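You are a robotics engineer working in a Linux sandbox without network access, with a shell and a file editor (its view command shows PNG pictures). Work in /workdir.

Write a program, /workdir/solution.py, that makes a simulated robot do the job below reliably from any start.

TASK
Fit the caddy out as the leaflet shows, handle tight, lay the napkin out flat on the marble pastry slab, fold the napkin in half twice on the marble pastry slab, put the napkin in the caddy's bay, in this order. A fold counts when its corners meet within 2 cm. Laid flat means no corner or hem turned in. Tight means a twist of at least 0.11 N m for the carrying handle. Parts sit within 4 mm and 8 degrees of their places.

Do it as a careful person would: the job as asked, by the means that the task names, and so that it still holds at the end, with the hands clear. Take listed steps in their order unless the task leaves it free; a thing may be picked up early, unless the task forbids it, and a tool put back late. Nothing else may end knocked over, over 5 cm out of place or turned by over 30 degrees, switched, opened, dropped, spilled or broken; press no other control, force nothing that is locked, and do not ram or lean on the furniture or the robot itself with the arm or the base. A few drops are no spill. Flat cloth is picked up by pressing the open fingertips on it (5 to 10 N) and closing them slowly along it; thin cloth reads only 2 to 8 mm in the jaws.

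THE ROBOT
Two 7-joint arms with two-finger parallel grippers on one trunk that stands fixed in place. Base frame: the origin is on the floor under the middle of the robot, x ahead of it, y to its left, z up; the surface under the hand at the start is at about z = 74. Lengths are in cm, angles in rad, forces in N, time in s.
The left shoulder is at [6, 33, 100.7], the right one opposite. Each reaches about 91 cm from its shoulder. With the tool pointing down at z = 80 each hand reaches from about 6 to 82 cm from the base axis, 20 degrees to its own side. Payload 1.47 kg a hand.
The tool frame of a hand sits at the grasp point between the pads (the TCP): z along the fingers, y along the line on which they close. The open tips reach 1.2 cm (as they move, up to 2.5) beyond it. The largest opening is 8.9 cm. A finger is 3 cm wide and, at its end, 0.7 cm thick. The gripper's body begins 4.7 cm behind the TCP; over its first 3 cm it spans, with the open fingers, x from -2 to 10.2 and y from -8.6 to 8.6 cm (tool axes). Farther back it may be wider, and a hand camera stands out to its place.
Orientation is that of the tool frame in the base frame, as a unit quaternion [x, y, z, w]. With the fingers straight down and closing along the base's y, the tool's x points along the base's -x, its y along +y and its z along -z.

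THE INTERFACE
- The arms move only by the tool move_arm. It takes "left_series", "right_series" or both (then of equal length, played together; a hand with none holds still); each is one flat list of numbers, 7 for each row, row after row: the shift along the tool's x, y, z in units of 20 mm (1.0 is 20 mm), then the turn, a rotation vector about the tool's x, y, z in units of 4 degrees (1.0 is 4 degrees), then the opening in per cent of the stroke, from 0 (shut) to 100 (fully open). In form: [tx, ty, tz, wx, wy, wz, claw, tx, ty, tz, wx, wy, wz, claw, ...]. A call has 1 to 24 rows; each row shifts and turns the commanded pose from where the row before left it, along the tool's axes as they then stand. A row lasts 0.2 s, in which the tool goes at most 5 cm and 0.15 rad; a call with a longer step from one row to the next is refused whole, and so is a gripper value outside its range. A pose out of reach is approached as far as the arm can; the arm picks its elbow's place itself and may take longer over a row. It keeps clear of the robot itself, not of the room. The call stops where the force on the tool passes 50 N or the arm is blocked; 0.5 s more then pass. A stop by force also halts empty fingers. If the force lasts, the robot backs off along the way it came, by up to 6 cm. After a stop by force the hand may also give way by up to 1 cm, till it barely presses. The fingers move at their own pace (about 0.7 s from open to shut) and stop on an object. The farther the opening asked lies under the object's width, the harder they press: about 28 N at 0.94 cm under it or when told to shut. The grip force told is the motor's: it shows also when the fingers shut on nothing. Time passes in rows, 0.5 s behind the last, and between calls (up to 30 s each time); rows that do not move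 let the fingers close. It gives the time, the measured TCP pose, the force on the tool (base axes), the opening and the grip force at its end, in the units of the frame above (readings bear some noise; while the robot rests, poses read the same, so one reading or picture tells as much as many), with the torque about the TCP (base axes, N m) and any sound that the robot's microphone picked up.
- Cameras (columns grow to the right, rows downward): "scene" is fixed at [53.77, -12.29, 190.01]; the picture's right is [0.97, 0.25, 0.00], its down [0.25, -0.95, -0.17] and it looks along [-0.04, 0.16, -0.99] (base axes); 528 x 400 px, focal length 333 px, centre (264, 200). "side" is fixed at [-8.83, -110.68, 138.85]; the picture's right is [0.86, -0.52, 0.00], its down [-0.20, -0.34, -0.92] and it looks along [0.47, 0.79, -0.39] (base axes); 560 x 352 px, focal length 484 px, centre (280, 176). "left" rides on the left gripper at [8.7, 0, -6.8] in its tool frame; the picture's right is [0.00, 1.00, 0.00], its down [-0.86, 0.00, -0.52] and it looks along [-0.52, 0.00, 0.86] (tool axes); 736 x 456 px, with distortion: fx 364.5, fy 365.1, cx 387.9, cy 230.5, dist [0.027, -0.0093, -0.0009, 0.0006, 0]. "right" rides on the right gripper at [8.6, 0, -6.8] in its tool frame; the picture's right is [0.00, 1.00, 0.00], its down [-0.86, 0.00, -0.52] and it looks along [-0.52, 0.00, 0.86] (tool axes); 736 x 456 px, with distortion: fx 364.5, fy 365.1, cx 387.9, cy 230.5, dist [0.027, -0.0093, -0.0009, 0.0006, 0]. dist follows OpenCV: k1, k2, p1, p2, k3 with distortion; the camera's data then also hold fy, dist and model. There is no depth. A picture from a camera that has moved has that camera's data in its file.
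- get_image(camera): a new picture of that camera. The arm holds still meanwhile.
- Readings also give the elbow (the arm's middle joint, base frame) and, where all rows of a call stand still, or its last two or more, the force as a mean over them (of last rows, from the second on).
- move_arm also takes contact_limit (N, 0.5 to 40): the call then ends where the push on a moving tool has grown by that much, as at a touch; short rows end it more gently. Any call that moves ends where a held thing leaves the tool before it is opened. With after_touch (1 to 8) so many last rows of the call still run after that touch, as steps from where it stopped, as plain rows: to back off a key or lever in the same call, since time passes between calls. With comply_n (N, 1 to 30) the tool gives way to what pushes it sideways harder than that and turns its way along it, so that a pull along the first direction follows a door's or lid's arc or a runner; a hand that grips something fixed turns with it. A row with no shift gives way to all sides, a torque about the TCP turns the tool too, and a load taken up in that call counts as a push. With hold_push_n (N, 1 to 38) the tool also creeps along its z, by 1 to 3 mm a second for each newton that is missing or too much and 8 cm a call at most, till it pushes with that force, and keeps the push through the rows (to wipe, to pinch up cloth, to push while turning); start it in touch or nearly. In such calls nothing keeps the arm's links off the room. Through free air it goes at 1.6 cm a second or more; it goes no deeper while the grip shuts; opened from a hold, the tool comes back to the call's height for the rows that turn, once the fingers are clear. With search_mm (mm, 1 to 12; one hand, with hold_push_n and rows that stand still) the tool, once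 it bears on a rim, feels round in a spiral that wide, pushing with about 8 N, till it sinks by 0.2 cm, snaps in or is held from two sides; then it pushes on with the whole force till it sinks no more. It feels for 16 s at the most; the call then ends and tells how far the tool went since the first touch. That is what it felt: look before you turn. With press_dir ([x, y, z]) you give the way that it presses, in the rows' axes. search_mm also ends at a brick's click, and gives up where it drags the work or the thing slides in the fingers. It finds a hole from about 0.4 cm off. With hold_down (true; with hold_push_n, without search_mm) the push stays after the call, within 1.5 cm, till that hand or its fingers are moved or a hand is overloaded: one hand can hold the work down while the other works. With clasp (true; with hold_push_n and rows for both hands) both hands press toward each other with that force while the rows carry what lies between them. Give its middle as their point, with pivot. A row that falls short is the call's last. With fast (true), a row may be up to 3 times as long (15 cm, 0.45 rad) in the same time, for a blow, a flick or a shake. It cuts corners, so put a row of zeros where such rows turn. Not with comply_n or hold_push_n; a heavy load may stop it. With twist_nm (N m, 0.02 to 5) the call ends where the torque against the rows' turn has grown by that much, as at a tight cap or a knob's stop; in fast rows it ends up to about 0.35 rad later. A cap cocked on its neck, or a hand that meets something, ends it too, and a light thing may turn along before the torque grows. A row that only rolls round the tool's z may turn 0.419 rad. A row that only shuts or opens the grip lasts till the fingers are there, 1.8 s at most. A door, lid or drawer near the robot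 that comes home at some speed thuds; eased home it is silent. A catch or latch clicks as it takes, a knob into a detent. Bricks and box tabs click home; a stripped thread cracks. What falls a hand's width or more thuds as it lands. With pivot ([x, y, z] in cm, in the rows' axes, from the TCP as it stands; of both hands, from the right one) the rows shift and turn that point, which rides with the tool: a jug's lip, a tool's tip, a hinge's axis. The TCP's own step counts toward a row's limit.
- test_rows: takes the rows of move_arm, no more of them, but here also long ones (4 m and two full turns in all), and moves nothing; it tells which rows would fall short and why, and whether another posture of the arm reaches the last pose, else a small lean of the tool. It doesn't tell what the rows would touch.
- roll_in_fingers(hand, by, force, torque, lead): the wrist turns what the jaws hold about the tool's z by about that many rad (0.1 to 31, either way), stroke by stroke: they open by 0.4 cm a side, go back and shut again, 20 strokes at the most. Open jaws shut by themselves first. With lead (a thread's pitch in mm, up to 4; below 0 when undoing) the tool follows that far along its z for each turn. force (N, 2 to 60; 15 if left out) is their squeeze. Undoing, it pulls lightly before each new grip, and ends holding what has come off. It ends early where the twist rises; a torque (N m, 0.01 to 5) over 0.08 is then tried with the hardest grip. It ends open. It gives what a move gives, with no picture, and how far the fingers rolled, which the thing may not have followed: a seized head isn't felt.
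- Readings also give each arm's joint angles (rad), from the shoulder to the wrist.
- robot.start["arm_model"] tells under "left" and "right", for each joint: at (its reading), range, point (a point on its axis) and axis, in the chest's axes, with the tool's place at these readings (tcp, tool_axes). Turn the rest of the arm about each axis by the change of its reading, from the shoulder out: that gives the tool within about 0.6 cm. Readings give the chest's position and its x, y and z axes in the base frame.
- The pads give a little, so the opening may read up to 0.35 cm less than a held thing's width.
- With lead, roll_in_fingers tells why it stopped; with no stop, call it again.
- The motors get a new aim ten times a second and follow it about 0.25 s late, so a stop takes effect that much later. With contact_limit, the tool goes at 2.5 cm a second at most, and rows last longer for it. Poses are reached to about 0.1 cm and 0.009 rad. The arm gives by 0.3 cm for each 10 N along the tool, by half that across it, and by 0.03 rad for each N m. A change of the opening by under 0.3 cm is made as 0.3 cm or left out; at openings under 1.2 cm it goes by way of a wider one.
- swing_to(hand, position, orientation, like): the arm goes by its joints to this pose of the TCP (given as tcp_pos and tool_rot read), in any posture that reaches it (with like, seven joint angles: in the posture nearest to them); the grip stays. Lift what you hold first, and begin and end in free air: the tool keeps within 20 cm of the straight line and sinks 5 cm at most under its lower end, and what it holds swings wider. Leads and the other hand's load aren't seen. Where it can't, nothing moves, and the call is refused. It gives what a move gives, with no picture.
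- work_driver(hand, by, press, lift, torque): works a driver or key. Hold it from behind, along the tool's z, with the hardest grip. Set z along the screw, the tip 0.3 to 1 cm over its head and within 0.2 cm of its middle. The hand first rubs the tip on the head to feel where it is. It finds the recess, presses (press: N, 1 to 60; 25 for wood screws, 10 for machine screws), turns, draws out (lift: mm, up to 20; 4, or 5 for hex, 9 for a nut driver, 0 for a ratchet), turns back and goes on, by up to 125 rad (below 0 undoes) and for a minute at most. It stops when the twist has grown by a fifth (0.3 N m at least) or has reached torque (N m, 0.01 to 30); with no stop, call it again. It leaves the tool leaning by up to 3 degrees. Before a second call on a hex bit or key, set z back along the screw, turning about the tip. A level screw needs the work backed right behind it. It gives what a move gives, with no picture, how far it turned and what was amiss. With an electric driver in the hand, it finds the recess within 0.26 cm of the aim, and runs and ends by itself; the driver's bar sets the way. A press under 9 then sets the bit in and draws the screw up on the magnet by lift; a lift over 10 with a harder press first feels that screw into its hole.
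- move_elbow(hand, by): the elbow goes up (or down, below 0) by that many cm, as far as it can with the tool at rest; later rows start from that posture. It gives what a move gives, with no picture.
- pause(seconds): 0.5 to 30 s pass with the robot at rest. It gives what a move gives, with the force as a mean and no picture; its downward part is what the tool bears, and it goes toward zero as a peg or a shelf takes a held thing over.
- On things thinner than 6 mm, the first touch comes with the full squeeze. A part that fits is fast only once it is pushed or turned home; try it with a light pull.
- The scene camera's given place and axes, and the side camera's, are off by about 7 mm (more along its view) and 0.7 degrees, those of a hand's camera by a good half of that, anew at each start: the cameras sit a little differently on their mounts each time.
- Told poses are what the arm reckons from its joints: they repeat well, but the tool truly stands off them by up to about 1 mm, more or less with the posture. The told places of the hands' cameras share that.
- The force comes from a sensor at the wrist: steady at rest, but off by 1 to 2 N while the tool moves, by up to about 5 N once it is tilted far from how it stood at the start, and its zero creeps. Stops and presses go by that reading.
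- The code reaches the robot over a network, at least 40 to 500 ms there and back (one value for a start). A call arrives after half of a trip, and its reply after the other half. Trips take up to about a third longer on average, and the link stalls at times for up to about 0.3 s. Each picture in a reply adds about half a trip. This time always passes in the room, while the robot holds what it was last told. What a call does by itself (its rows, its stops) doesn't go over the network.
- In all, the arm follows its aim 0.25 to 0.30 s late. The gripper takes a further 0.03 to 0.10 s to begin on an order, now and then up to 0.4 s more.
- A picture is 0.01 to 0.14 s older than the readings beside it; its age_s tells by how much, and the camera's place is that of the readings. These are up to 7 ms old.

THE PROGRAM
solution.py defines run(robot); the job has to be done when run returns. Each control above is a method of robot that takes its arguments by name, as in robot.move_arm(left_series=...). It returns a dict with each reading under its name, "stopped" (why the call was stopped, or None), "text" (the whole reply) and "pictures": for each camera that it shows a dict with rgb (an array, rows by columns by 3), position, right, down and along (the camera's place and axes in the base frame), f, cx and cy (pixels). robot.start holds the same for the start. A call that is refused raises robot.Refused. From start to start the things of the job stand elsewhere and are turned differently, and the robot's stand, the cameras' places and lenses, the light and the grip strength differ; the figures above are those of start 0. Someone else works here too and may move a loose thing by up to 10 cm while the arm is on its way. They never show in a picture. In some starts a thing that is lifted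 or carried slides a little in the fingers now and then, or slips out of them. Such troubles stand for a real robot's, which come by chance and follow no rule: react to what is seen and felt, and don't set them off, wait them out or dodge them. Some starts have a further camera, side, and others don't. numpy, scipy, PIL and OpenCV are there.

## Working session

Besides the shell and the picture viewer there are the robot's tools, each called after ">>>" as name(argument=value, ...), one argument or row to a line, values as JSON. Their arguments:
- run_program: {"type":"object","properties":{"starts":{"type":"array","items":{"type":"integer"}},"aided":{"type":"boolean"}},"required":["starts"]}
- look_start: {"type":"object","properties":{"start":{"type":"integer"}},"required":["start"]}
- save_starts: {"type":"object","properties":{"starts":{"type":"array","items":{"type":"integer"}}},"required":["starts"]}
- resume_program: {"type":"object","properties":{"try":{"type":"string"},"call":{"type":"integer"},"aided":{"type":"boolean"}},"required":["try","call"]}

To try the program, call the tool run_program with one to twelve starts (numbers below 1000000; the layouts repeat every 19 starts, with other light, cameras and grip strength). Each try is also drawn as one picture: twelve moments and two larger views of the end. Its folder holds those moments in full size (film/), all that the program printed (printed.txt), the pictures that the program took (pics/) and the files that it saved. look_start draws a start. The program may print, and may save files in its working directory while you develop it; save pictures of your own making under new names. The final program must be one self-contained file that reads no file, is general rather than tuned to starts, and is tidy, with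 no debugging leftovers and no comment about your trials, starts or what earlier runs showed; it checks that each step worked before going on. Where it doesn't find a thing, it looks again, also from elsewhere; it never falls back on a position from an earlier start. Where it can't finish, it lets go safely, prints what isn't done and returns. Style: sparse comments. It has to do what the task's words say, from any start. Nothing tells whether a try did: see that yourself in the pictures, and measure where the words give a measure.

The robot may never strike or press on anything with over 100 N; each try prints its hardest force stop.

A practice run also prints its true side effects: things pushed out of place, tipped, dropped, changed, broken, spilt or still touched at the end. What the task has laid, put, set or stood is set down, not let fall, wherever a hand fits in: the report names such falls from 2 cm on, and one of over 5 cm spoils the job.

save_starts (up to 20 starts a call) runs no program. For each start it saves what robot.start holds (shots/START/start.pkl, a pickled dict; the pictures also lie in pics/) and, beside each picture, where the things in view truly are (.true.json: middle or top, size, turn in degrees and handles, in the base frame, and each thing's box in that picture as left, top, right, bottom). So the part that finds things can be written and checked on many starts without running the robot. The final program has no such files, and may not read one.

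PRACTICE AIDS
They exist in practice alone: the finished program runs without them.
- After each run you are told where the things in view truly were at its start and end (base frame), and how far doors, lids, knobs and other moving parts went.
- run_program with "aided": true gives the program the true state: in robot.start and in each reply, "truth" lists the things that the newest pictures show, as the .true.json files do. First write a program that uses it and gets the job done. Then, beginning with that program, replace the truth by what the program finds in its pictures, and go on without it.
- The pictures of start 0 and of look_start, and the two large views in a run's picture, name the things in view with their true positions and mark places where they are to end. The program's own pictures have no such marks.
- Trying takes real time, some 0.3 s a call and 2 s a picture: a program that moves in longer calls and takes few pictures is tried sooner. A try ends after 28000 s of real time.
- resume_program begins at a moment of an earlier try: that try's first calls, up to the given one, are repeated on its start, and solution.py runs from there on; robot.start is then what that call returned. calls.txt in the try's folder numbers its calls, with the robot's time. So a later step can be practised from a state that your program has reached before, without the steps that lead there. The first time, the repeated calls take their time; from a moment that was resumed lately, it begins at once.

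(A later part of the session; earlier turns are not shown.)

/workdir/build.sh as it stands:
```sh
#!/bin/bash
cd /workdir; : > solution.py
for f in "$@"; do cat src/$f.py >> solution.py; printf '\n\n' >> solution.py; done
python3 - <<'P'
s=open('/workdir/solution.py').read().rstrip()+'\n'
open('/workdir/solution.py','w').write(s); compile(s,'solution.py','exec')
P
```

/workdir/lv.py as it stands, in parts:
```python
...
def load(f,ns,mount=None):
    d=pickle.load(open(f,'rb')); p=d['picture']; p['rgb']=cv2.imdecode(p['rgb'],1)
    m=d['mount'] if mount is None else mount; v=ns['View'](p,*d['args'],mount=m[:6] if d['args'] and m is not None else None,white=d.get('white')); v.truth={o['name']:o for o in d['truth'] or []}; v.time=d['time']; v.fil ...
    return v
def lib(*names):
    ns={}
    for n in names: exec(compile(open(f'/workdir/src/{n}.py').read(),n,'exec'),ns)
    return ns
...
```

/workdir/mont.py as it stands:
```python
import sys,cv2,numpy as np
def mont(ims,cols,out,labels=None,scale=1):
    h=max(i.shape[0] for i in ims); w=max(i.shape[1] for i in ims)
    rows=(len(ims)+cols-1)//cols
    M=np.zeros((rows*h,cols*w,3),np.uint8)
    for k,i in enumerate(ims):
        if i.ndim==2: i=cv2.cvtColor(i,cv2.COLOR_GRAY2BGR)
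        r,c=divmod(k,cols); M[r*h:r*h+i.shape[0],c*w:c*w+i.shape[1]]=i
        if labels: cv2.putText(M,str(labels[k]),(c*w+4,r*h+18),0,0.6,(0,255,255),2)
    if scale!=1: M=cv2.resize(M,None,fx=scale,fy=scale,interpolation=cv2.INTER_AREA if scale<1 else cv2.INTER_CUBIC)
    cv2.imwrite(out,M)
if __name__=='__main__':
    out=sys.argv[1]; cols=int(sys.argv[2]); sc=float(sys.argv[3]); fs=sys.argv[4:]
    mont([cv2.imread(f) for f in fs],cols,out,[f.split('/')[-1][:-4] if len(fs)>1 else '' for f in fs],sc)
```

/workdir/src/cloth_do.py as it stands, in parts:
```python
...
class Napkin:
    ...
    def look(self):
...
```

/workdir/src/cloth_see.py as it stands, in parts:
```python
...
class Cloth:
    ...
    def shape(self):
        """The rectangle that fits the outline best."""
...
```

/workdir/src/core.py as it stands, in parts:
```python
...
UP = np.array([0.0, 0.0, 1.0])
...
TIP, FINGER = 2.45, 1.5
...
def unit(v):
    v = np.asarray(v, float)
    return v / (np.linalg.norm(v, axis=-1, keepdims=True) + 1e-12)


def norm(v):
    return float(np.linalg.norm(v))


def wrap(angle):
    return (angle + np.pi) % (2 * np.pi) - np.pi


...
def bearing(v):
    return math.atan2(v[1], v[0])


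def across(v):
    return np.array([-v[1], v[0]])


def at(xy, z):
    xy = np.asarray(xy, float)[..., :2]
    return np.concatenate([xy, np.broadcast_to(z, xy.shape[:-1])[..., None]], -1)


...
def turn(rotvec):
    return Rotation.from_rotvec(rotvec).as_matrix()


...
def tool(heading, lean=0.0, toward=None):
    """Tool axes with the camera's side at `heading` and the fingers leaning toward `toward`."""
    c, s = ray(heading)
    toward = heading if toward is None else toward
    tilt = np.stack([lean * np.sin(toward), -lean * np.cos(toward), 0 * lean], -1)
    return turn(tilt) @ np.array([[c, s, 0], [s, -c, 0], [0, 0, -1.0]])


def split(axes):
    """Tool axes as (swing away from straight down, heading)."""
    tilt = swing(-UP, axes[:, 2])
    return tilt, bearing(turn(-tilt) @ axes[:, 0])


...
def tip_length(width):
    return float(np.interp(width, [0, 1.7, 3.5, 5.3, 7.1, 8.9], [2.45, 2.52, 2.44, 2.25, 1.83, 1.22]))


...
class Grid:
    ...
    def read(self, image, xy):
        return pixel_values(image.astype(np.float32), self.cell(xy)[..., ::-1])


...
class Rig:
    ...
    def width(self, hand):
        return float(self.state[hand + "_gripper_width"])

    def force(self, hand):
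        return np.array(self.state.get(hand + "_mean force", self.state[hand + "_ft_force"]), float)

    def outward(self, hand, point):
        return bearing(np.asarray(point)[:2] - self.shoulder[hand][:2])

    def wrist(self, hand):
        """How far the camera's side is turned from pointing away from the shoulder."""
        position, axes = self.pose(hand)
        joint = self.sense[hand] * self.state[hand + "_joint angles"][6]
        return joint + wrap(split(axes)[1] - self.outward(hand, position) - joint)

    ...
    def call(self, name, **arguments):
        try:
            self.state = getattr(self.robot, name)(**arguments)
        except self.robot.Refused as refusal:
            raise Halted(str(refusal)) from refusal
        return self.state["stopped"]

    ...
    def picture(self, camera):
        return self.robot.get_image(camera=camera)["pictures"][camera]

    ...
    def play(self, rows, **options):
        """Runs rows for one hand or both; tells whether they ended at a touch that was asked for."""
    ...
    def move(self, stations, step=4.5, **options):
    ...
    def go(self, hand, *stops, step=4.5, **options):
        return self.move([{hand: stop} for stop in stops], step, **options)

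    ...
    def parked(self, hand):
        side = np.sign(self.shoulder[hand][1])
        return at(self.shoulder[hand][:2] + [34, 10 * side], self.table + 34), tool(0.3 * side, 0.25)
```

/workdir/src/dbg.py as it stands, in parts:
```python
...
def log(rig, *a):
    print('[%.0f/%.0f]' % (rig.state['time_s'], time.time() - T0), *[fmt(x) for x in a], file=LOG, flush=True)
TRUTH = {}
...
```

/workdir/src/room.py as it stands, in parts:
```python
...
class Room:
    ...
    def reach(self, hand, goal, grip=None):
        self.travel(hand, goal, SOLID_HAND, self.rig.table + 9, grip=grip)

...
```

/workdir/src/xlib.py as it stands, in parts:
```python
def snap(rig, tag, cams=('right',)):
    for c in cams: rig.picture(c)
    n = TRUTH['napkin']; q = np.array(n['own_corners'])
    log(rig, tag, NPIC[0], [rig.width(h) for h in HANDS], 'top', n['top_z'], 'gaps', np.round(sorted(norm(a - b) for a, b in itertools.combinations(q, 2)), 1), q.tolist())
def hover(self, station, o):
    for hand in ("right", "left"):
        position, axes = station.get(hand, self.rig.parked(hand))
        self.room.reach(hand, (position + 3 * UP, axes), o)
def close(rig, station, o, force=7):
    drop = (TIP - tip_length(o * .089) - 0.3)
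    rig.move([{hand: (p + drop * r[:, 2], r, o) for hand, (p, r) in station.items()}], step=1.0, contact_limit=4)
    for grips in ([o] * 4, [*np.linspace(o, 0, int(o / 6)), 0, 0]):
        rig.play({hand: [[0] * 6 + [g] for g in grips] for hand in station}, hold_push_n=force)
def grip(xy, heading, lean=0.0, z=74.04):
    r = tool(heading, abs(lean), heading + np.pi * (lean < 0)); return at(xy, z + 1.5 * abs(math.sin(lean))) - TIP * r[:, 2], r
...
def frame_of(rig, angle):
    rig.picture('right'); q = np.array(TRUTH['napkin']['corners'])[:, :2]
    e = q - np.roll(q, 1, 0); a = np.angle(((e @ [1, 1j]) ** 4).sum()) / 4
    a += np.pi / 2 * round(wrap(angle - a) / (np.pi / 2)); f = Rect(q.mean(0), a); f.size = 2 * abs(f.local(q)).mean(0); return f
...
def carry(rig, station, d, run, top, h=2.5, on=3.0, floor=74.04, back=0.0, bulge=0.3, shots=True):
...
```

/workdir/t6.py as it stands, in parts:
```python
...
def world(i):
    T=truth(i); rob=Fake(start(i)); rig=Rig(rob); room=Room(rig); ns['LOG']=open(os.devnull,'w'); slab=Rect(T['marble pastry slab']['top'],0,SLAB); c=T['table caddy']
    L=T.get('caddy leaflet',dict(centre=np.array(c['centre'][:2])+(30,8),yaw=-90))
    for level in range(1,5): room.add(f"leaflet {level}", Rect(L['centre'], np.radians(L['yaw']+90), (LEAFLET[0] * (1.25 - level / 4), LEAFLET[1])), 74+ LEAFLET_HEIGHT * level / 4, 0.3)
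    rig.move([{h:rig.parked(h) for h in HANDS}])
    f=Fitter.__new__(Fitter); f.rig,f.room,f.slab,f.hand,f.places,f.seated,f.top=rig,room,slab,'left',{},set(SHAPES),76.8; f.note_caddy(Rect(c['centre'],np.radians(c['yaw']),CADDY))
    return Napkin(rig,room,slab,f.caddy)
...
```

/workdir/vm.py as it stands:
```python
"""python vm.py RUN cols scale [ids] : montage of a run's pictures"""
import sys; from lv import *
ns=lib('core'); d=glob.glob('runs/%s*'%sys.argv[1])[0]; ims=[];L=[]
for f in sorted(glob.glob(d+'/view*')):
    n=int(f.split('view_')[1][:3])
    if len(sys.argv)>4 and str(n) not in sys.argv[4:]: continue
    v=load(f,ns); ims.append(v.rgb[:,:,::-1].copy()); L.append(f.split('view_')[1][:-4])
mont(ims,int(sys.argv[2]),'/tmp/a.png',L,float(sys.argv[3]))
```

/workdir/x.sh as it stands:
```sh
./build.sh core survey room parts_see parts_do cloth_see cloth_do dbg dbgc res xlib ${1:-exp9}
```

>>> resume_program(
  try="012_start57",
  call=136,
  aided=true,
)

```text
start 57: the program ran to its end; ended at 415 s after 14 calls; force stops 0; side effects: supper napkin is still touched; picture: runs/029_start57/film.png
truly, at the start (base frame, cm): table caddy middle [49.7, 17.4, 75.9], turned -173.0 degrees; salt shaker middle [47.1, 45.4, 78.3], turned 26.0 degrees; pepper shaker middle [29.7, 27.0, 78.3], turned -6.0 degrees; toothpick holder middle [54.3, 36.6, 78.1], turned -55.0 degrees; mustard pot middle [40.3, 42.1, 77.1], turned 21.0 degrees; mustard pot lid middle [48.0, 36.5, 76.3], turned -90.0 degrees; carrying handle middle [54.0, 42.7, 81.1], turned -90.0 degrees; napkin middle [59.7, -26.4, 75.8], its own corners [[60.0, -35.2, 74.1], [51.9, -27.5, 74.2], [65.6, -15.0, 74.1], [74.9, -27.7, 74.1]], 31% lying open; marble pastry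 slab top [49.5, -19.5, 74.0], turned 90.0 degrees; caddy's bay top [49.3, 20.3, 75.6], turned -173.0 degrees; small maple board middle [43.5, 25.5, 74.5], turned -90.0 degrees; handle block middle [54.0, 42.7, 75.8], turned -90.0 degrees; caddy leaflet middle [80.1, 14.1, 87.3], turned -89.0 degrees
truly, at the end (base frame, cm): table caddy middle [49.7, 17.4, 75.9], turned -173.0 degrees; salt shaker middle [47.1, 45.4, 78.3], turned 26.0 degrees; pepper shaker middle [29.7, 27.0, 78.3], turned -6.0 degrees; toothpick holder middle [54.3, 36.6, 78.1], turned -55.0 degrees; mustard pot middle [40.3, 42.1, 77.1], turned 21.0 degrees; mustard pot lid middle [48.0, 36.5, 76.3], turned -90.0 degrees; carrying handle middle [54.0, 42.7, 81.1], turned -90.0 degrees; napkin middle [56.5, -18.6, 74.5], its own corners [[62.9, -28.7, 74.2], [62.4, -28.6, 74.8], [48.7, -15.2, 77.1], [62.5, -28.4, 74.1]], 27% lying open; marble pastry slab top [49.5, -19.5, 74.0], turned 90.0 degrees; caddy's bay top [49.4, 20.3, 75.6], turned -173.0 degrees; caddy leaflet middle [80.1, 14.1, 87.3], turned -89.0 degrees
```

```bash
cd /workdir && cat runs/029*/log.txt && python vm.py 029 3 0.7
```

```text
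[385/3] [49.35, -16.7] -14.91 [33.52, 16.62]
[385/4] start 2 [8.88, 8.88] top 74.9 gaps [0.5, 0.7, 32.4, 32.8, 33.1, 33.5] [[63.3, -29.0, 74.1], [31.5, -20.8, 74.4], [30.9, -20.4, 74.2], [62.9, -28.7, 74.1]]
[406/78] pinched 3 [0.16, 0.16] top 75.7 gaps [0.5, 2.2, 30.2, 30.6, 31.4, 31.8] [[62.9, -28.7, 74.1], [33.9, -18.9, 75.2], [32.3, -19.9, 74.0], [62.5, -28.4, 74.1]]
[409/101] top 5 [0.16, 0.16] top 87.5 gaps [0.5, 18.4, 21.2, 21.6, 26.6, 27.1] [[62.9, -28.7, 74.1], [47.0, -23.0, 87.5], [42.0, -11.4, 74.1], [62.5, -28.4, 74.1]]
[412/118] laid 6 [0.16, 0.16] top 77.7 gaps [0.5, 4.5, 4.8, 16.6, 19.4, 19.9] [[62.9, -28.7, 74.1], [60.6, -26.5, 77.7], [48.6, -15.1, 76.9], [62.5, -28.4, 74.1]]
[415/128]   ! left hand out of reach, approached as far as the arm can: row 4 (row 4: the arm is stretched; short by 1.0 cm and 0.0 rad)
Traceback (most recent call last):
  File "solution.py", line 2007, in run
    try: main(*begin(robot))
         ~~~~^^^^^^^^^^^^^^^
  File "solution.py", line 2048, in main
    carry(rig, station, d, L - 2.4 - 3.3, 12.5)
    ~~~~~^^^^^^^^^^^^^^^^^^^^^^^^^^^^^^^^^^^^^^
  File "solution.py", line 2034, in carry
    rig.move([st(goal, floor + h, 25, 0, tilt) | {'rows': 3}, st(goal + on * d, floor + h + 4, 25, 0, tilt)], step=2)
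    ~~~~~~~~^^^^^^^^^^^^^^^^^^^^^^^^^^^^^^^^^^^^^^^^^^^^^^^^^^^^^^^^^^^^^^^^^^^^^^^^^^^^^^^^^^^^^^^^^^^^^^^^^^^^^^^^^
  File "solution.py", line 398, in move
    raise Halted("a pose is out of reach")
<run_path>.Halted: a pose is out of reach
```

View /tmp/a.png

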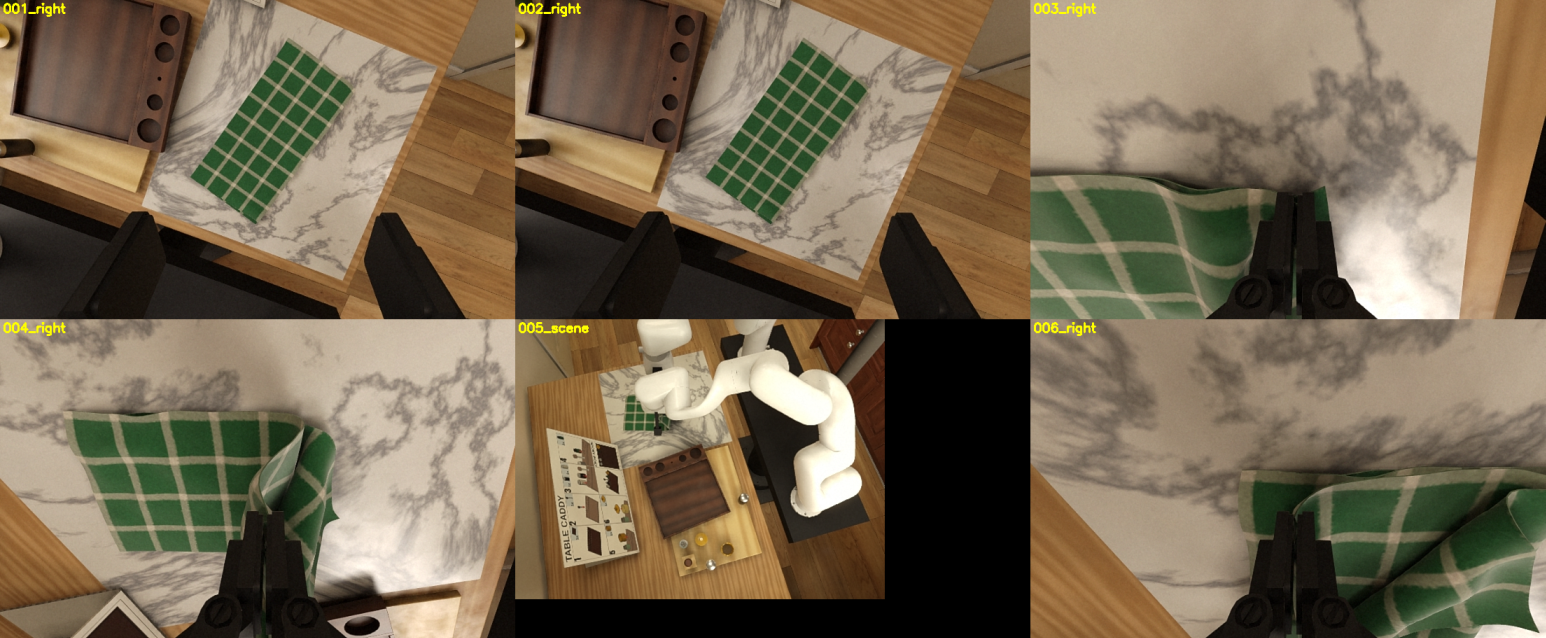

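```bash
cd /workdir && cat >> src/xlib.py <<'EOF'
def scoop_pose(e, d, heading, tilt, lean, w, bite, z):
    """Tool pose with the inner finger's face at `bite` inside the edge and the outer finger's heel at height z."""
    r = turn(-tilt * at(across(d), 0)) @ tool(heading, abs(lean), heading + np.pi * (lean < 0))
    u = r[:, 1] * np.sign(r[:2, 1] @ d); tip = tip_length(w) * r[:, 2]
    p = at(e + bite * d, 0) - tip - w / 2 * u
    low = (tip - (w / 2 + 0.7) * u)[2] - 1.5 * abs(r[2, 0])
    return at(p, z - low), r
def scoop(nap, spots, o=45, bite=2.4, tilt=0.08, depth=0.22, n=10, far=True, stages=1):
    rig = nap.rig; w0 = o * .089
    pose = lambda h, w, z: scoop_pose(*spots[h][:3], tilt, spots[h][3], w, bite, z)
    station = {h: pose(h, w0, rig.table) for h in spots}
    if far: hover(nap, station, o)
    else: rig.move([{h: (p + 3 * UP, r, o) for h, (p, r) in station.items()}])
    rig.move([{h: (*pose(h, w0, rig.table + 0.4), o) for h in spots}]); rig.call('pause', seconds=0.5); f0 = {h: rig.force(h)[2] for h in spots}
    rig.move([{h: (*pose(h, w0, rig.table - depth), o) for h in spots} | {'rows': 2}]); rig.call('pause', seconds=0.5)
    f1 = {h: rig.force(h)[2] - f0[h] for h in spots}
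    z = {h: rig.table - depth + 0.03 * (f1[h] - depth / 0.03) for h in spots}
    ws = np.linspace(w0, 0, n + 1)[1:]; fs = []
    for part in np.array_split(ws, stages):
        try: rig.move([{h: (*pose(h, max(w, 0.3), z[h]), w / .089) for h in spots} for w in part] + [{h: () for h in spots} | {'rows': 2}])
        except Slipped: log(rig, 'slipped in scoop')
        fs.append([rig.force(h)[2] - f0[h] for h in spots])
        if stages > 1: rig.picture(list(spots)[-1])
    log(rig, 'scoop', f1, fs, [rig.width(h) for h in spots])
    return {h: pose(h, 0.3, rig.table) for h in spots}
EOF
cat > src/exp9.py <<'EOF'
def main(rig, nap):
    f = frame_of(rig, 0); L, W = f.size; X, Y = f.axes
    tests = [((-L / 2, -W / 2 + 2.2), X, f.angle - np.pi / 2, 0.08), ((L / 2, -W / 2 + 2.2), -X, f.angle - np.pi / 2, 0.14),
             ((-6, -W / 2), Y, f.angle, 0.08), ((6, -W / 2), Y, f.angle, 0.14)]
    for i, (e, d, heading, tilt) in enumerate(tests):
        e = f.world(e)
        st = scoop(nap, {'right': (e, d, heading, 0.0)}, tilt=tilt, far=i == 0, stages=3); p, r = st['right']
        try:
            rig.go('right', (p + 3 * UP + at(0.5 * d, 0), r, 0)); snap(rig, 'lifted')
            rig.go('right', (p + 1.5 * UP - at(0.5 * d, 0), r, 0))
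        except Slipped: log(rig, 'slipped')
        rig.move([{'right': (None, None, 25), 'rows': 3}, {'right': (p + 5 * UP - at(3.5 * d, 0), r)}], step=2)
    nap.look()
EOF
./x.sh
cat > vc.py <<'EOF'
"""python vc.py RUN cols scale x0 x1 y0 y1 [ids] : cropped montage"""
import sys; from lv import *
ns=lib('core'); d=glob.glob('runs/%s*'%sys.argv[1])[0]; ims=[];L=[]
x0,x1,y0,y1=map(int,sys.argv[4:8])
for f in sorted(glob.glob(d+'/view*')):
    n=int(f.split('view_')[1][:3])
    if len(sys.argv)>8 and str(n) not in sys.argv[8:]: continue
    v=load(f,ns); ims.append(v.rgb[y0:y1,x0:x1,::-1].copy()); L.append(f.split('view_')[1][:-4])
mont(ims,int(sys.argv[2]),'/tmp/a.png',L,float(sys.argv[3]))
EOF
```

```text
(no output)
```

>>> resume_program(
  try="012_start57",
  call=136,
  aided=true,
)

```text
start 57: the program ran to its end; ended at 400 s after 10 calls; force stops 1, the hardest at 50 N; side effects: supper napkin is still touched; picture: runs/030_start57/film.png
truly, at the start (base frame, cm): table caddy middle [49.7, 17.4, 75.9], turned -173.0 degrees; salt shaker middle [47.1, 45.4, 78.3], turned 26.0 degrees; pepper shaker middle [29.7, 27.0, 78.3], turned -6.0 degrees; toothpick holder middle [54.3, 36.6, 78.1], turned -55.0 degrees; mustard pot middle [40.3, 42.1, 77.1], turned 21.0 degrees; mustard pot lid middle [48.0, 36.5, 76.3], turned -90.0 degrees; carrying handle middle [54.0, 42.7, 81.1], turned -90.0 degrees; napkin middle [59.7, -26.4, 75.8], its own corners [[60.0, -35.2, 74.1], [51.9, -27.5, 74.2], [65.6, -15.0, 74.1], [74.9, -27.7, 74.1]], 31% lying open; marble pastry slab top [49.5, -19.5, 74.0], turned 90.0 degrees; caddy's bay top [49.3, 20.3, 75.6], turned -173.0 degrees; small maple board middle [43.5, 25.5, 74.5], turned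 -90.0 degrees; handle block middle [54.0, 42.7, 75.8], turned -90.0 degrees; caddy leaflet middle [80.1, 14.1, 87.3], turned -89.0 degrees
truly, at the end (base frame, cm): table caddy middle [49.7, 17.4, 75.9], turned -173.0 degrees; salt shaker middle [47.1, 45.4, 78.3], turned 26.0 degrees; pepper shaker middle [29.7, 27.0, 78.3], turned -6.0 degrees; toothpick holder middle [54.3, 36.6, 78.1], turned -55.0 degrees; mustard pot middle [40.3, 42.1, 77.1], turned 21.0 degrees; mustard pot lid middle [48.0, 36.5, 76.3], turned -90.0 degrees; carrying handle middle [54.0, 42.7, 81.1], turned -90.0 degrees; napkin middle [49.4, -17.2, 74.1], its own corners [[63.3, -29.0, 74.1], [31.7, -20.8, 74.4], [31.7, -20.6, 74.2], [62.9, -28.7, 74.1]], 51% lying open; marble pastry slab top [49.5, -19.5, 74.0], turned 90.0 degrees; caddy's bay top [49.4, 20.3, 75.6], turned -173.0 degrees; handle block middle [54.0, 42.7, 75.8], turned -90.0 degrees; small maple board middle [43.5, 25.5, 74.5], turned -90.0 degrees
```

```bash
cd /workdir && cat runs/030*/log.txt | cut -c1-220 && python vc.py 030 4 1.0 220 560 180 400 $(seq 2 17)
```

```text
[400/42]   ! stopped in row 2 (right hand): the force on the tool passed its limit at 50 N (the readings are from after the stop); the commanded pose is now the measured one
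Traceback (most recent call last):
  File "solution.py", line 2007, in run
    try: main(*begin(robot))
         ~~~~^^^^^^^^^^^^^^^
  File "solution.py", line 2074, in main
    st = scoop(nap, {'right': (e, d, heading, 0.0)}, tilt=tilt, far=i == 0, stages=3); p, r = st['right']
  File "solution.py", line 2060, in scoop
    try: rig.move([{h: (*pose(h, max(w, 0.3), z[h]), w / .089) for h in spots} for w in part] + [{h: () for h in spots} | {'rows': 2}])
         ~~~~~~~~^^^^^^^^^^^^^^^^^^^^^^^^^^^^^^^^^^^^^^^^^^^^^^^^^^^^^^^^^^^^^^^^^^^^^^^^^^^^^^^^^^^^^^^^^^^^^^^^^^^^^^^^^^^^^^^^^^^^^^
  File "solution.py", line 394, in move
    touched = self.play({hand: [[*(r0.T @ (p1 - p0) / 2), *(np.degrees(rotvec(r0.T @ r1)) / 4), grip]
  File "solution.py", line 387, in play
    raise Halted(stopped)
<run_path>.Halted: stopped in row 2 (right hand): the force on the tool passed its limit at 50 N (the readings are from after the stop); the commanded pose is now the measured one
```

View /tmp/a.png

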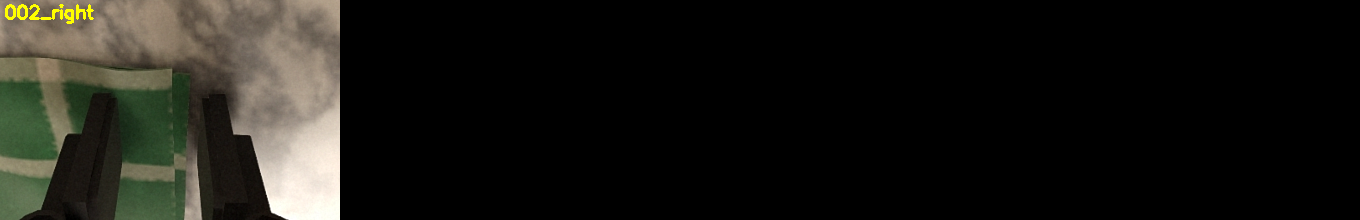

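```bash
cd /workdir && python - <<'EOF'
s=open('src/xlib.py').read()
a=s.index("    rig.move([{h: (*pose(h, w0, rig.table + 0.4), o)"); b=s.index("    log(rig, 'scoop'")
s=s[:a]+'''    rig.move([{h: (*pose(h, w0, rig.table + 0.4), o) for h in spots}]); rig.call('pause', seconds=0.5); f0 = {h: rig.force(h)[2] for h in spots}
    rig.move([{h: (*pose(h, w0, rig.table - depth), o) for h in spots} | {'rows': 2}]); rig.call('pause', seconds=0.5)
    f1 = {h: rig.force(h)[2] - f0[h] for h in spots}
    ws = [*np.linspace(w0, 0, n + 1)[1:], 0, 0]; fs = []
    traces = {h: [pose(h, w0, rig.table - depth)] + [pose(h, max(w, 0.3), rig.table - depth + 0.03 * np.clip(f1[h] - 7, -7, 7)) for w in ws] for h in spots}
    rows = {h: [[*(r.T @ (b - a) / 2), 0, 0, 0, w / .089] for (a, r), (b, _), w in zip(t, t[1:], ws)] for h, t in traces.items()}
    for part in np.array_split(np.arange(len(ws)), stages):
        try: rig.play({h: [rows[h][i] for i in part] for h in spots})
        except Slipped: log(rig, 'slipped in scoop')
        fs.append([rig.force(h)[2] - f0[h] for h in spots])
        if stages > 1: rig.picture(list(spots)[-1])
'''+s[b:]
open('src/xlib.py','w').write(s)
EOF
./x.sh
```

```text
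(no output)
```

>>> resume_program(
  try="012_start57",
  call=136,
  aided=true,
)

```text
start 57: the program ran to its end; ended at 483 s after 64 calls; force stops 0; side effects: none; picture: runs/031_start57/film.png
truly, at the start (base frame, cm): table caddy middle [49.7, 17.4, 75.9], turned -173.0 degrees; salt shaker middle [47.1, 45.4, 78.3], turned 26.0 degrees; pepper shaker middle [29.7, 27.0, 78.3], turned -6.0 degrees; toothpick holder middle [54.3, 36.6, 78.1], turned -55.0 degrees; mustard pot middle [40.3, 42.1, 77.1], turned 21.0 degrees; mustard pot lid middle [48.0, 36.5, 76.3], turned -90.0 degrees; carrying handle middle [54.0, 42.7, 81.1], turned -90.0 degrees; napkin middle [59.7, -26.4, 75.8], its own corners [[60.0, -35.2, 74.1], [51.9, -27.5, 74.2], [65.6, -15.0, 74.1], [74.9, -27.7, 74.1]], 31% lying open; marble pastry slab top [49.5, -19.5, 74.0], turned 90.0 degrees; caddy's bay top [49.3, 20.3, 75.6], turned -173.0 degrees; small maple board middle [43.5, 25.5, 74.5], turned -90.0 degrees; handle block middle [54.0, 42.7, 75.8], turned -90.0 degrees; caddy leaflet middle [80.1, 14.1, 87.3], turned -89.0 degrees
truly, at the end (base frame, cm): table caddy middle [49.7, 17.4, 75.9], turned -173.0 degrees; salt shaker middle [47.1, 45.4, 78.3], turned 26.0 degrees; pepper shaker middle [29.7, 27.0, 78.3], turned -6.0 degrees; toothpick holder middle [54.3, 36.6, 78.1], turned -55.0 degrees; mustard pot middle [40.3, 42.1, 77.1], turned 21.0 degrees; mustard pot lid middle [48.0, 36.5, 76.3], turned -90.0 degrees; carrying handle middle [54.0, 42.7, 81.1], turned -90.0 degrees; napkin middle [49.1, -16.8, 74.2], its own corners [[61.9, -29.1, 74.1], [31.3, -20.5, 74.3], [31.2, -20.1, 74.2], [62.6, -28.4, 74.1]], 51% lying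 open; marble pastry slab top [49.5, -19.5, 74.0], turned 90.0 degrees; caddy's bay top [49.4, 20.3, 75.6], turned -173.0 degrees; handle block middle [54.0, 42.7, 75.8], turned -90.0 degrees; small maple board middle [43.5, 25.5, 74.5], turned -90.0 degrees
```

```bash
cd /workdir && cat runs/031*/log.txt | cut -c1-220 && python vc.py 031 4 1.0 220 560 180 400 $(seq 2 17)
```

```text
[403/55] scoop {'right': 9.55} [[7.94], [9.84], [17.55]] [0.64]
[404/63] lifted 5 [4.0, 0.16] top 77.2 gaps [0.5, 1.1, 30.5, 31.0, 31.0, 31.5] [[63.3, -29.0, 74.1], [33.4, -21.6, 77.2], [32.9, -21.1, 76.3], [62.9, -28.7, 74.1]]
[426/121] scoop {'right': 2.53} [[4.19], [6.29], [8.25]] [0.68]
[428/131] lifted 9 [4.0, 0.16] top 77.1 gaps [0.4, 2.6, 31.2, 31.4, 32.4, 32.6] [[61.4, -28.6, 76.3], [31.3, -20.7, 74.5], [31.2, -20.3, 74.5], [62.7, -28.7, 74.1]]
[450/205] scoop {'right': 8.2} [[5.71], [6.31], [9.46]] [0.16]
[452/214] lifted 13 [4.0, 0.16] top 78.1 gaps [0.5, 1.2, 31.0, 31.5, 31.8, 32.3] [[61.4, -29.4, 74.1], [31.8, -20.1, 74.6], [31.4, -19.9, 74.5], [62.4, -28.8, 74.1]]
[473/281] scoop {'right': 2.81} [[7.26], [7.26], [8.46]] [0.72]
[475/285]   ! stopped in row 1 (right hand): the held thing left the tool; the commanded pose is now the measured one
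[475/285] slipped
[483/298] LOOK 17 open 0.51 top 75.4 gaps [0.4, 1.0, 31.8, 32.0, 32.3, 32.5] z [74.1, 74.3, 74.2, 74.1] err [2.56, 8.38] area 0.5 size [16.39, 33.13] sides [31.98, 15.85, 33.48, 16.58] flaws [1.02, 0.6] cut 0 hems [[17, 
```

View /tmp/a.png

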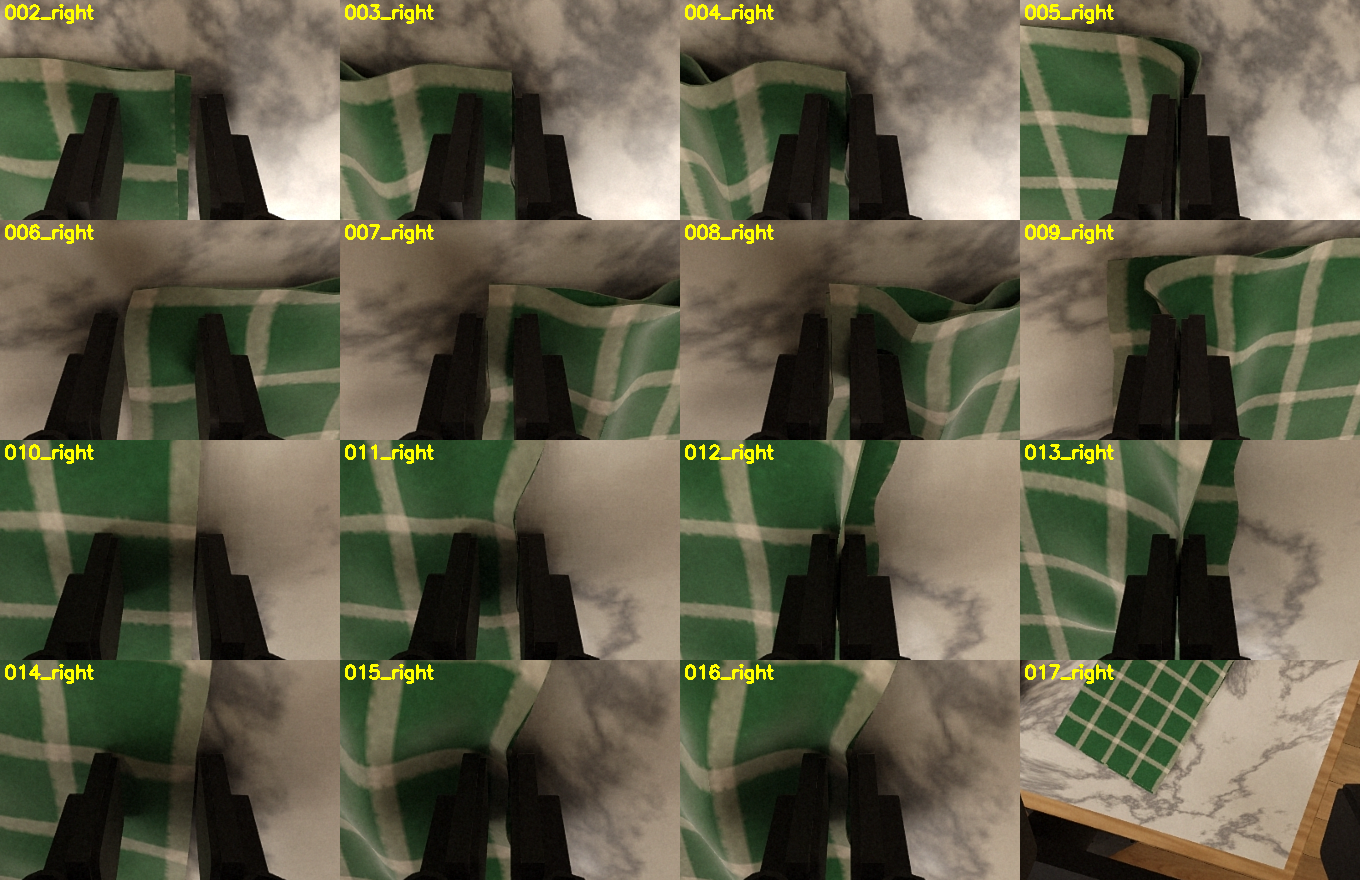

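```bash
cd /workdir
cat >> src/xlib.py <<'EOF'
def corners(rig):
    return np.array(TRUTH['napkin']['own_corners'])
def head(rig, hand, p, d):
    """The heading across d that suits the wrist."""
    return min((bearing(d) + s * np.pi / 2 for s in (-1, 1)), key=lambda h: abs(wrap(h - rig.outward(hand, p))))
def flip(nap, hand, tip, target, c=0.4, side=(0, 0), short=3.3, top=None, h=2.5, d=None, o=45):
    rig = nap.rig; way = unit(target - tip); d = way if d is None else d; p = tip + c * d + side
    station = {hand: grip(p, head(rig, hand, p, d))}
    nap.room.reach(hand, (station[hand][0] + 3 * UP, station[hand][1]), o)
    try: close(rig, station, o)
    except Slipped: log(rig, 'slipped in close')
    snap(rig, 'pinched', [hand])
    run = norm(target - tip) - c - short
    carry(rig, station, way, run, top or 0.42 * norm(target - tip) - 1.5, h=h, shots=False)
EOF
cat > src/exp9.py <<'EOF'
def main(rig, nap):
    f = frame_of(rig, 0); L, W = f.size; X, Y = f.axes; rig.go('left', rig.parked('left'))
    flip(nap, 'right', f.world((-L / 2, W / 2)), f.world((L / 2, W / 2)), side=-1.9 * Y, short=4.3)
    nap.look()
    for k in range(2):
        q = corners(rig); goal = (q[0, :2] + q[3, :2]) / 2
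        i = 1 + k
        flip(nap, 'right', q[i, :2], goal, c=1.2, short=3.8)
        nap.look()
EOF
./x.sh
```

```text
(no output)
```

>>> resume_program(
  try="012_start57",
  call=136,
  aided=true,
)

```text
start 57: the program ran to its end; ended at 460 s after 36 calls; force stops 0; side effects: supper napkin is still touched; picture: runs/032_start57/film.png
truly, at the start (base frame, cm): table caddy middle [49.7, 17.4, 75.9], turned -173.0 degrees; salt shaker middle [47.1, 45.4, 78.3], turned 26.0 degrees; pepper shaker middle [29.7, 27.0, 78.3], turned -6.0 degrees; toothpick holder middle [54.3, 36.6, 78.1], turned -55.0 degrees; mustard pot middle [40.3, 42.1, 77.1], turned 21.0 degrees; mustard pot lid middle [48.0, 36.5, 76.3], turned -90.0 degrees; carrying handle middle [54.0, 42.7, 81.1], turned -90.0 degrees; napkin middle [59.7, -26.4, 75.8], its own corners [[60.0, -35.2, 74.1], [51.9, -27.5, 74.2], [65.6, -15.0, 74.1], [74.9, -27.7, 74.1]], 31% lying open; marble pastry slab top [49.5, -19.5, 74.0], turned 90.0 degrees; caddy's bay top [49.3, 20.3, 75.6], turned -173.0 degrees; small maple board middle [43.5, 25.5, 74.5], turned -90.0 degrees; handle block middle [54.0, 42.7, 75.8], turned -90.0 degrees; caddy leaflet middle [80.1, 14.1, 87.3], turned -89.0 degrees
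truly, at the end (base frame, cm): table caddy middle [49.7, 17.4, 75.9], turned -173.0 degrees; salt shaker middle [47.1, 45.4, 78.3], turned 26.0 degrees; pepper shaker middle [29.7, 27.0, 78.3], turned -6.0 degrees; toothpick holder middle [54.3, 36.6, 78.1], turned -55.0 degrees; mustard pot middle [40.3, 42.1, 77.1], turned 21.0 degrees; mustard pot lid middle [48.0, 36.5, 76.3], turned -90.0 degrees; carrying handle middle [54.0, 42.7, 81.1], turned -90.0 degrees; napkin middle [56.2, -20.0, 74.5], its own corners [[61.6, -29.3, 74.1], [60.9, -28.2, 74.2], [61.7, -28.4, 74.2], [61.2, -28.9, 74.0]], 25% lying open; marble pastry slab top [49.5, -19.5, 74.0], turned 90.0 degrees; caddy's bay top [49.4, 20.3, 75.6], turned -173.0 degrees; handle block middle [54.0, 42.7, 75.8], turned -90.0 degrees; small maple board middle [43.5, 25.5, 74.5], turned -90.0 degrees
```

```bash
cd /workdir && cat runs/032*/log.txt | cut -c1-220 && python vm.py 032 3 0.7 2 4 5 7 8 10
```

```text
[401/65] pinched 2 [8.88, 0.08] top 74.9 gaps [0.5, 0.5, 32.5, 32.9, 33.0, 33.4] [[62.7, -28.4, 74.1], [30.8, -20.3, 74.3], [30.3, -20.1, 74.2], [62.3, -28.1, 74.1]]
[402/71]   ! stopped in row 3 (right hand): the held thing left the tool; the commanded pose is now the measured one
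[402/73] SLIP 3 [8.88, 0.04] top 74.9 gaps [0.5, 0.6, 32.4, 32.9, 33.0, 33.4] [[62.7, -28.4, 74.1], [30.8, -20.4, 74.4], [30.3, -20.1, 74.2], [62.3, -28.1, 74.1]]
[408/82] laid 4 [8.88, 0.04] top 74.9 gaps [0.5, 0.6, 32.4, 32.9, 33.0, 33.4] [[62.7, -28.4, 74.1], [30.8, -20.4, 74.4], [30.3, -20.1, 74.2], [62.3, -28.1, 74.1]]
[416/92] LOOK 5 open 0.52 top 74.9 gaps [0.5, 0.6, 32.4, 32.9, 33.0, 33.4] z [74.1, 74.4, 74.2, 74.1] err [2.33, 8.08] area 0.51 size [16.55, 33.51] sides [33.26, 15.73, 32.8, 16.5] flaws [0.67, 0.76] cut 0 hems [[17, [1
[432/148] pinched 6 [8.88, 0.28] top 75.8 gaps [0.2, 0.4, 29.7, 29.7, 30.0, 30.0] [[61.1, -28.8, 74.1], [32.2, -20.6, 74.3], [32.2, -20.6, 74.1], [60.8, -28.5, 74.1]]
[438/175] laid 7 [8.88, 0.28] top 78.3 gaps [0.2, 0.5, 3.5, 3.6, 3.8, 4.0] [[61.2, -28.8, 74.1], [58.8, -27.2, 76.8], [58.8, -27.2, 76.6], [60.8, -28.5, 74.1]]
[446/187] LOOK 8 open 0.25 top 77.8 gaps [0.5, 0.8, 1.2, 1.2, 1.8, 1.8] z [74.2, 75.8, 75.1, 74.1] err [-5.03, 9.62] area 0.24 size [16.5, 15.93] sides [14.68, 15.8, 16.01, 16.52] flaws [0.94, 0.6] cut 0 hems [[17, [1.0,
[457/210] pinched 9 [8.88, 0.0] top 78.0 gaps [0.5, 0.7, 0.9, 0.9, 0.9, 1.4] [[60.6, -30.6, 74.1], [59.9, -29.4, 74.3], [60.7, -29.7, 74.2], [60.3, -30.2, 74.0]]
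Traceback (most recent call last):
  File "solution.py", line 2007, in run
    try: main(*begin(robot))
         ~~~~^^^^^^^^^^^^^^^
  File "solution.py", line 2090, in main
    flip(nap, 'right', q[i, :2], goal, c=1.2, short=3.8)
    ~~~~^^^^^^^^^^^^^^^^^^^^^^^^^^^^^^^^^^^^^^^^^^^^^^^^
  File "solution.py", line 2080, in flip
    carry(rig, station, way, run, top or 0.42 * norm(target - tip) - 1.5, h=h, shots=False)
    ~~~~~^^^^^^^^^^^^^^^^^^^^^^^^^^^^^^^^^^^^^^^^^^^^^^^^^^^^^^^^^^^^^^^^^^^^^^^^^^^^^^^^^^
  File "solution.py", line 2030, in carry
    glide(rig, path[:6], 3)
    ~~~~~^^^^^^^^^^^^^^^^^^
  File "solution.py", line 2036, in glide
    try: rig.move(path, step=step)
         ~~~~~~~~^^^^^^^^^^^^^^^^^
  File "solution.py", line 398, in move
    raise Halted("a pose is out of reach")
<run_path>.Halted: a pose is out of reach
```

View /tmp/a.png

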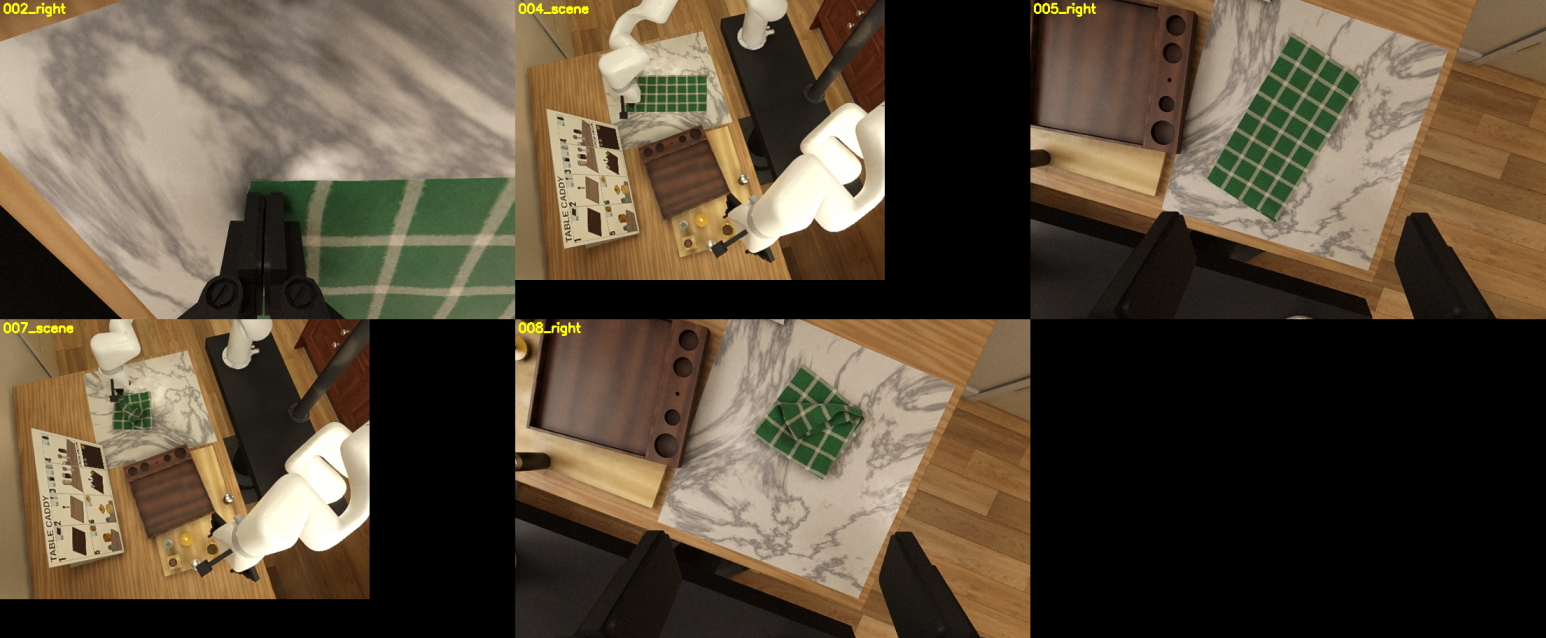

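```bash
cd /workdir && python - <<'EOF'
from lv import *
ns=lib('core'); d=glob.glob('runs/032*')[0]
a=load(d+'/view_008_right.pkl',ns).rgb[40:260,310:530,::-1]; a=cv2.resize(a,None,fx=3,fy=3,interpolation=cv2.INTER_CUBIC)
b=load(d+'/view_006_right.pkl',ns).rgb[170:450,230:560,::-1]; b=cv2.resize(b,(778,660),interpolation=cv2.INTER_CUBIC)
cv2.imwrite('/tmp/a.png',np.hstack([a,b]))
EOF
grep -n "" runs/032*/calls.txt | tail -42 | awk '{printf "%s %s %s; ", $1,$2,$4}'
```

```text
131:131 372.7 move_arm; 132:132 376.5 move_arm; 133:133 380.1 move_arm; 134:134 383.3 move_arm; 135:135 384.5 pause; 136:136 384.7 get_image; 137:137 385.1 get_image; 138:138 386.2 move_arm; 139:139 389.6 move_arm; 140:140 391.5 move_arm; 141:141 393.0 move_arm; 142:142 400.8 move_arm; 143:143 401.1 get_image; 144:144 402.4 move_arm; 145:145 402.7 get_image; 146:146 405.4 move_arm; 147:147 407.8 move_arm; 148:148 408.1 get_image; 149:149 410.3 move_arm; 150:150 411.9 move_arm; 151:151 415.1 move_arm; 152:152 416.3 pause; 153:153 416.6 get_image; 154:154 420.4 move_arm; 155:155 422.3 move_arm; 156:156 423.9 move_arm; 157:157 432.3 move_arm; 158:158 432.6 get_image; 159:159 435.4 move_arm; 160:160 437.7 move_arm; 161:161 437.9 get_image; 162:162 440.1 move_arm; 163:163 441.7 move_arm; 164:164 444.8 move_arm; 165:165 446.1 pause; 166:166 446.3 get_image; 167:167 449.6 move_arm; 168:168 452.1 move_arm; 169:169 453.8 move_arm; 170:170 457.1 move_arm; 171:171 457.4 get_image; 172:172 459.5 move_arm; 
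```

View /tmp/a.png

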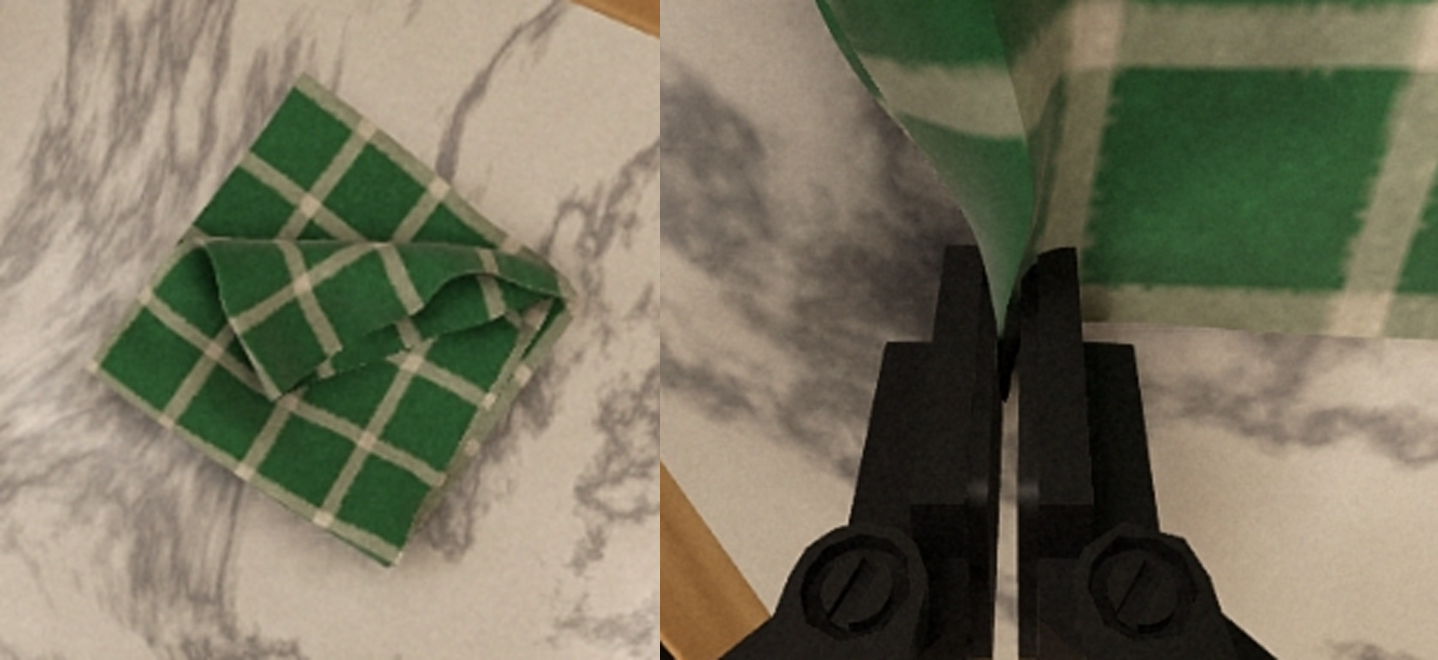

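```bash
cd /workdir
cat >> src/xlib.py <<'EOF'
def brush(nap, hand, a, b, z=1.0, lean=0.0, lift=2.0, grip_=0):
    rig = nap.rig; d = unit(b - a); r = tool(head(rig, hand, a, d), lean, bearing(d))
    pose = lambda p, h: (at(p, rig.table + h) - TIP * r[:, 2], r, grip_)
    nap.room.reach(hand, pose(a, z + 5)[:2], grip_)
    rig.go(hand, pose(a, z)); snap(rig, 'down', [hand])
    rig.go(hand, pose((a + b) / 2, z), step=1.5); snap(rig, 'half', [hand])
    rig.go(hand, pose(b - 2 * d, z), pose(b + 1 * d, z + lift), step=1.5); snap(rig, 'end', [hand])
    rig.go(hand, pose(b + 2 * d, z + 7))
EOF
cat > src/exp9.py <<'EOF'
def main(rig, nap):
    cloth = nap.look(); q = corners(rig); cs = cloth.shape.corners()
    i = int(np.argmin(np.linalg.norm(cs - q.mean(0)[:2], axis=1))); D, C, O, P = np.roll(cs, -i, 0); log(rig, D, C, O, P)
    brush(nap, 'right', P + 2.0 * unit(C - P), C, z=1.1)
    nap.look()
EOF
./x.sh
```

```text
(no output)
```

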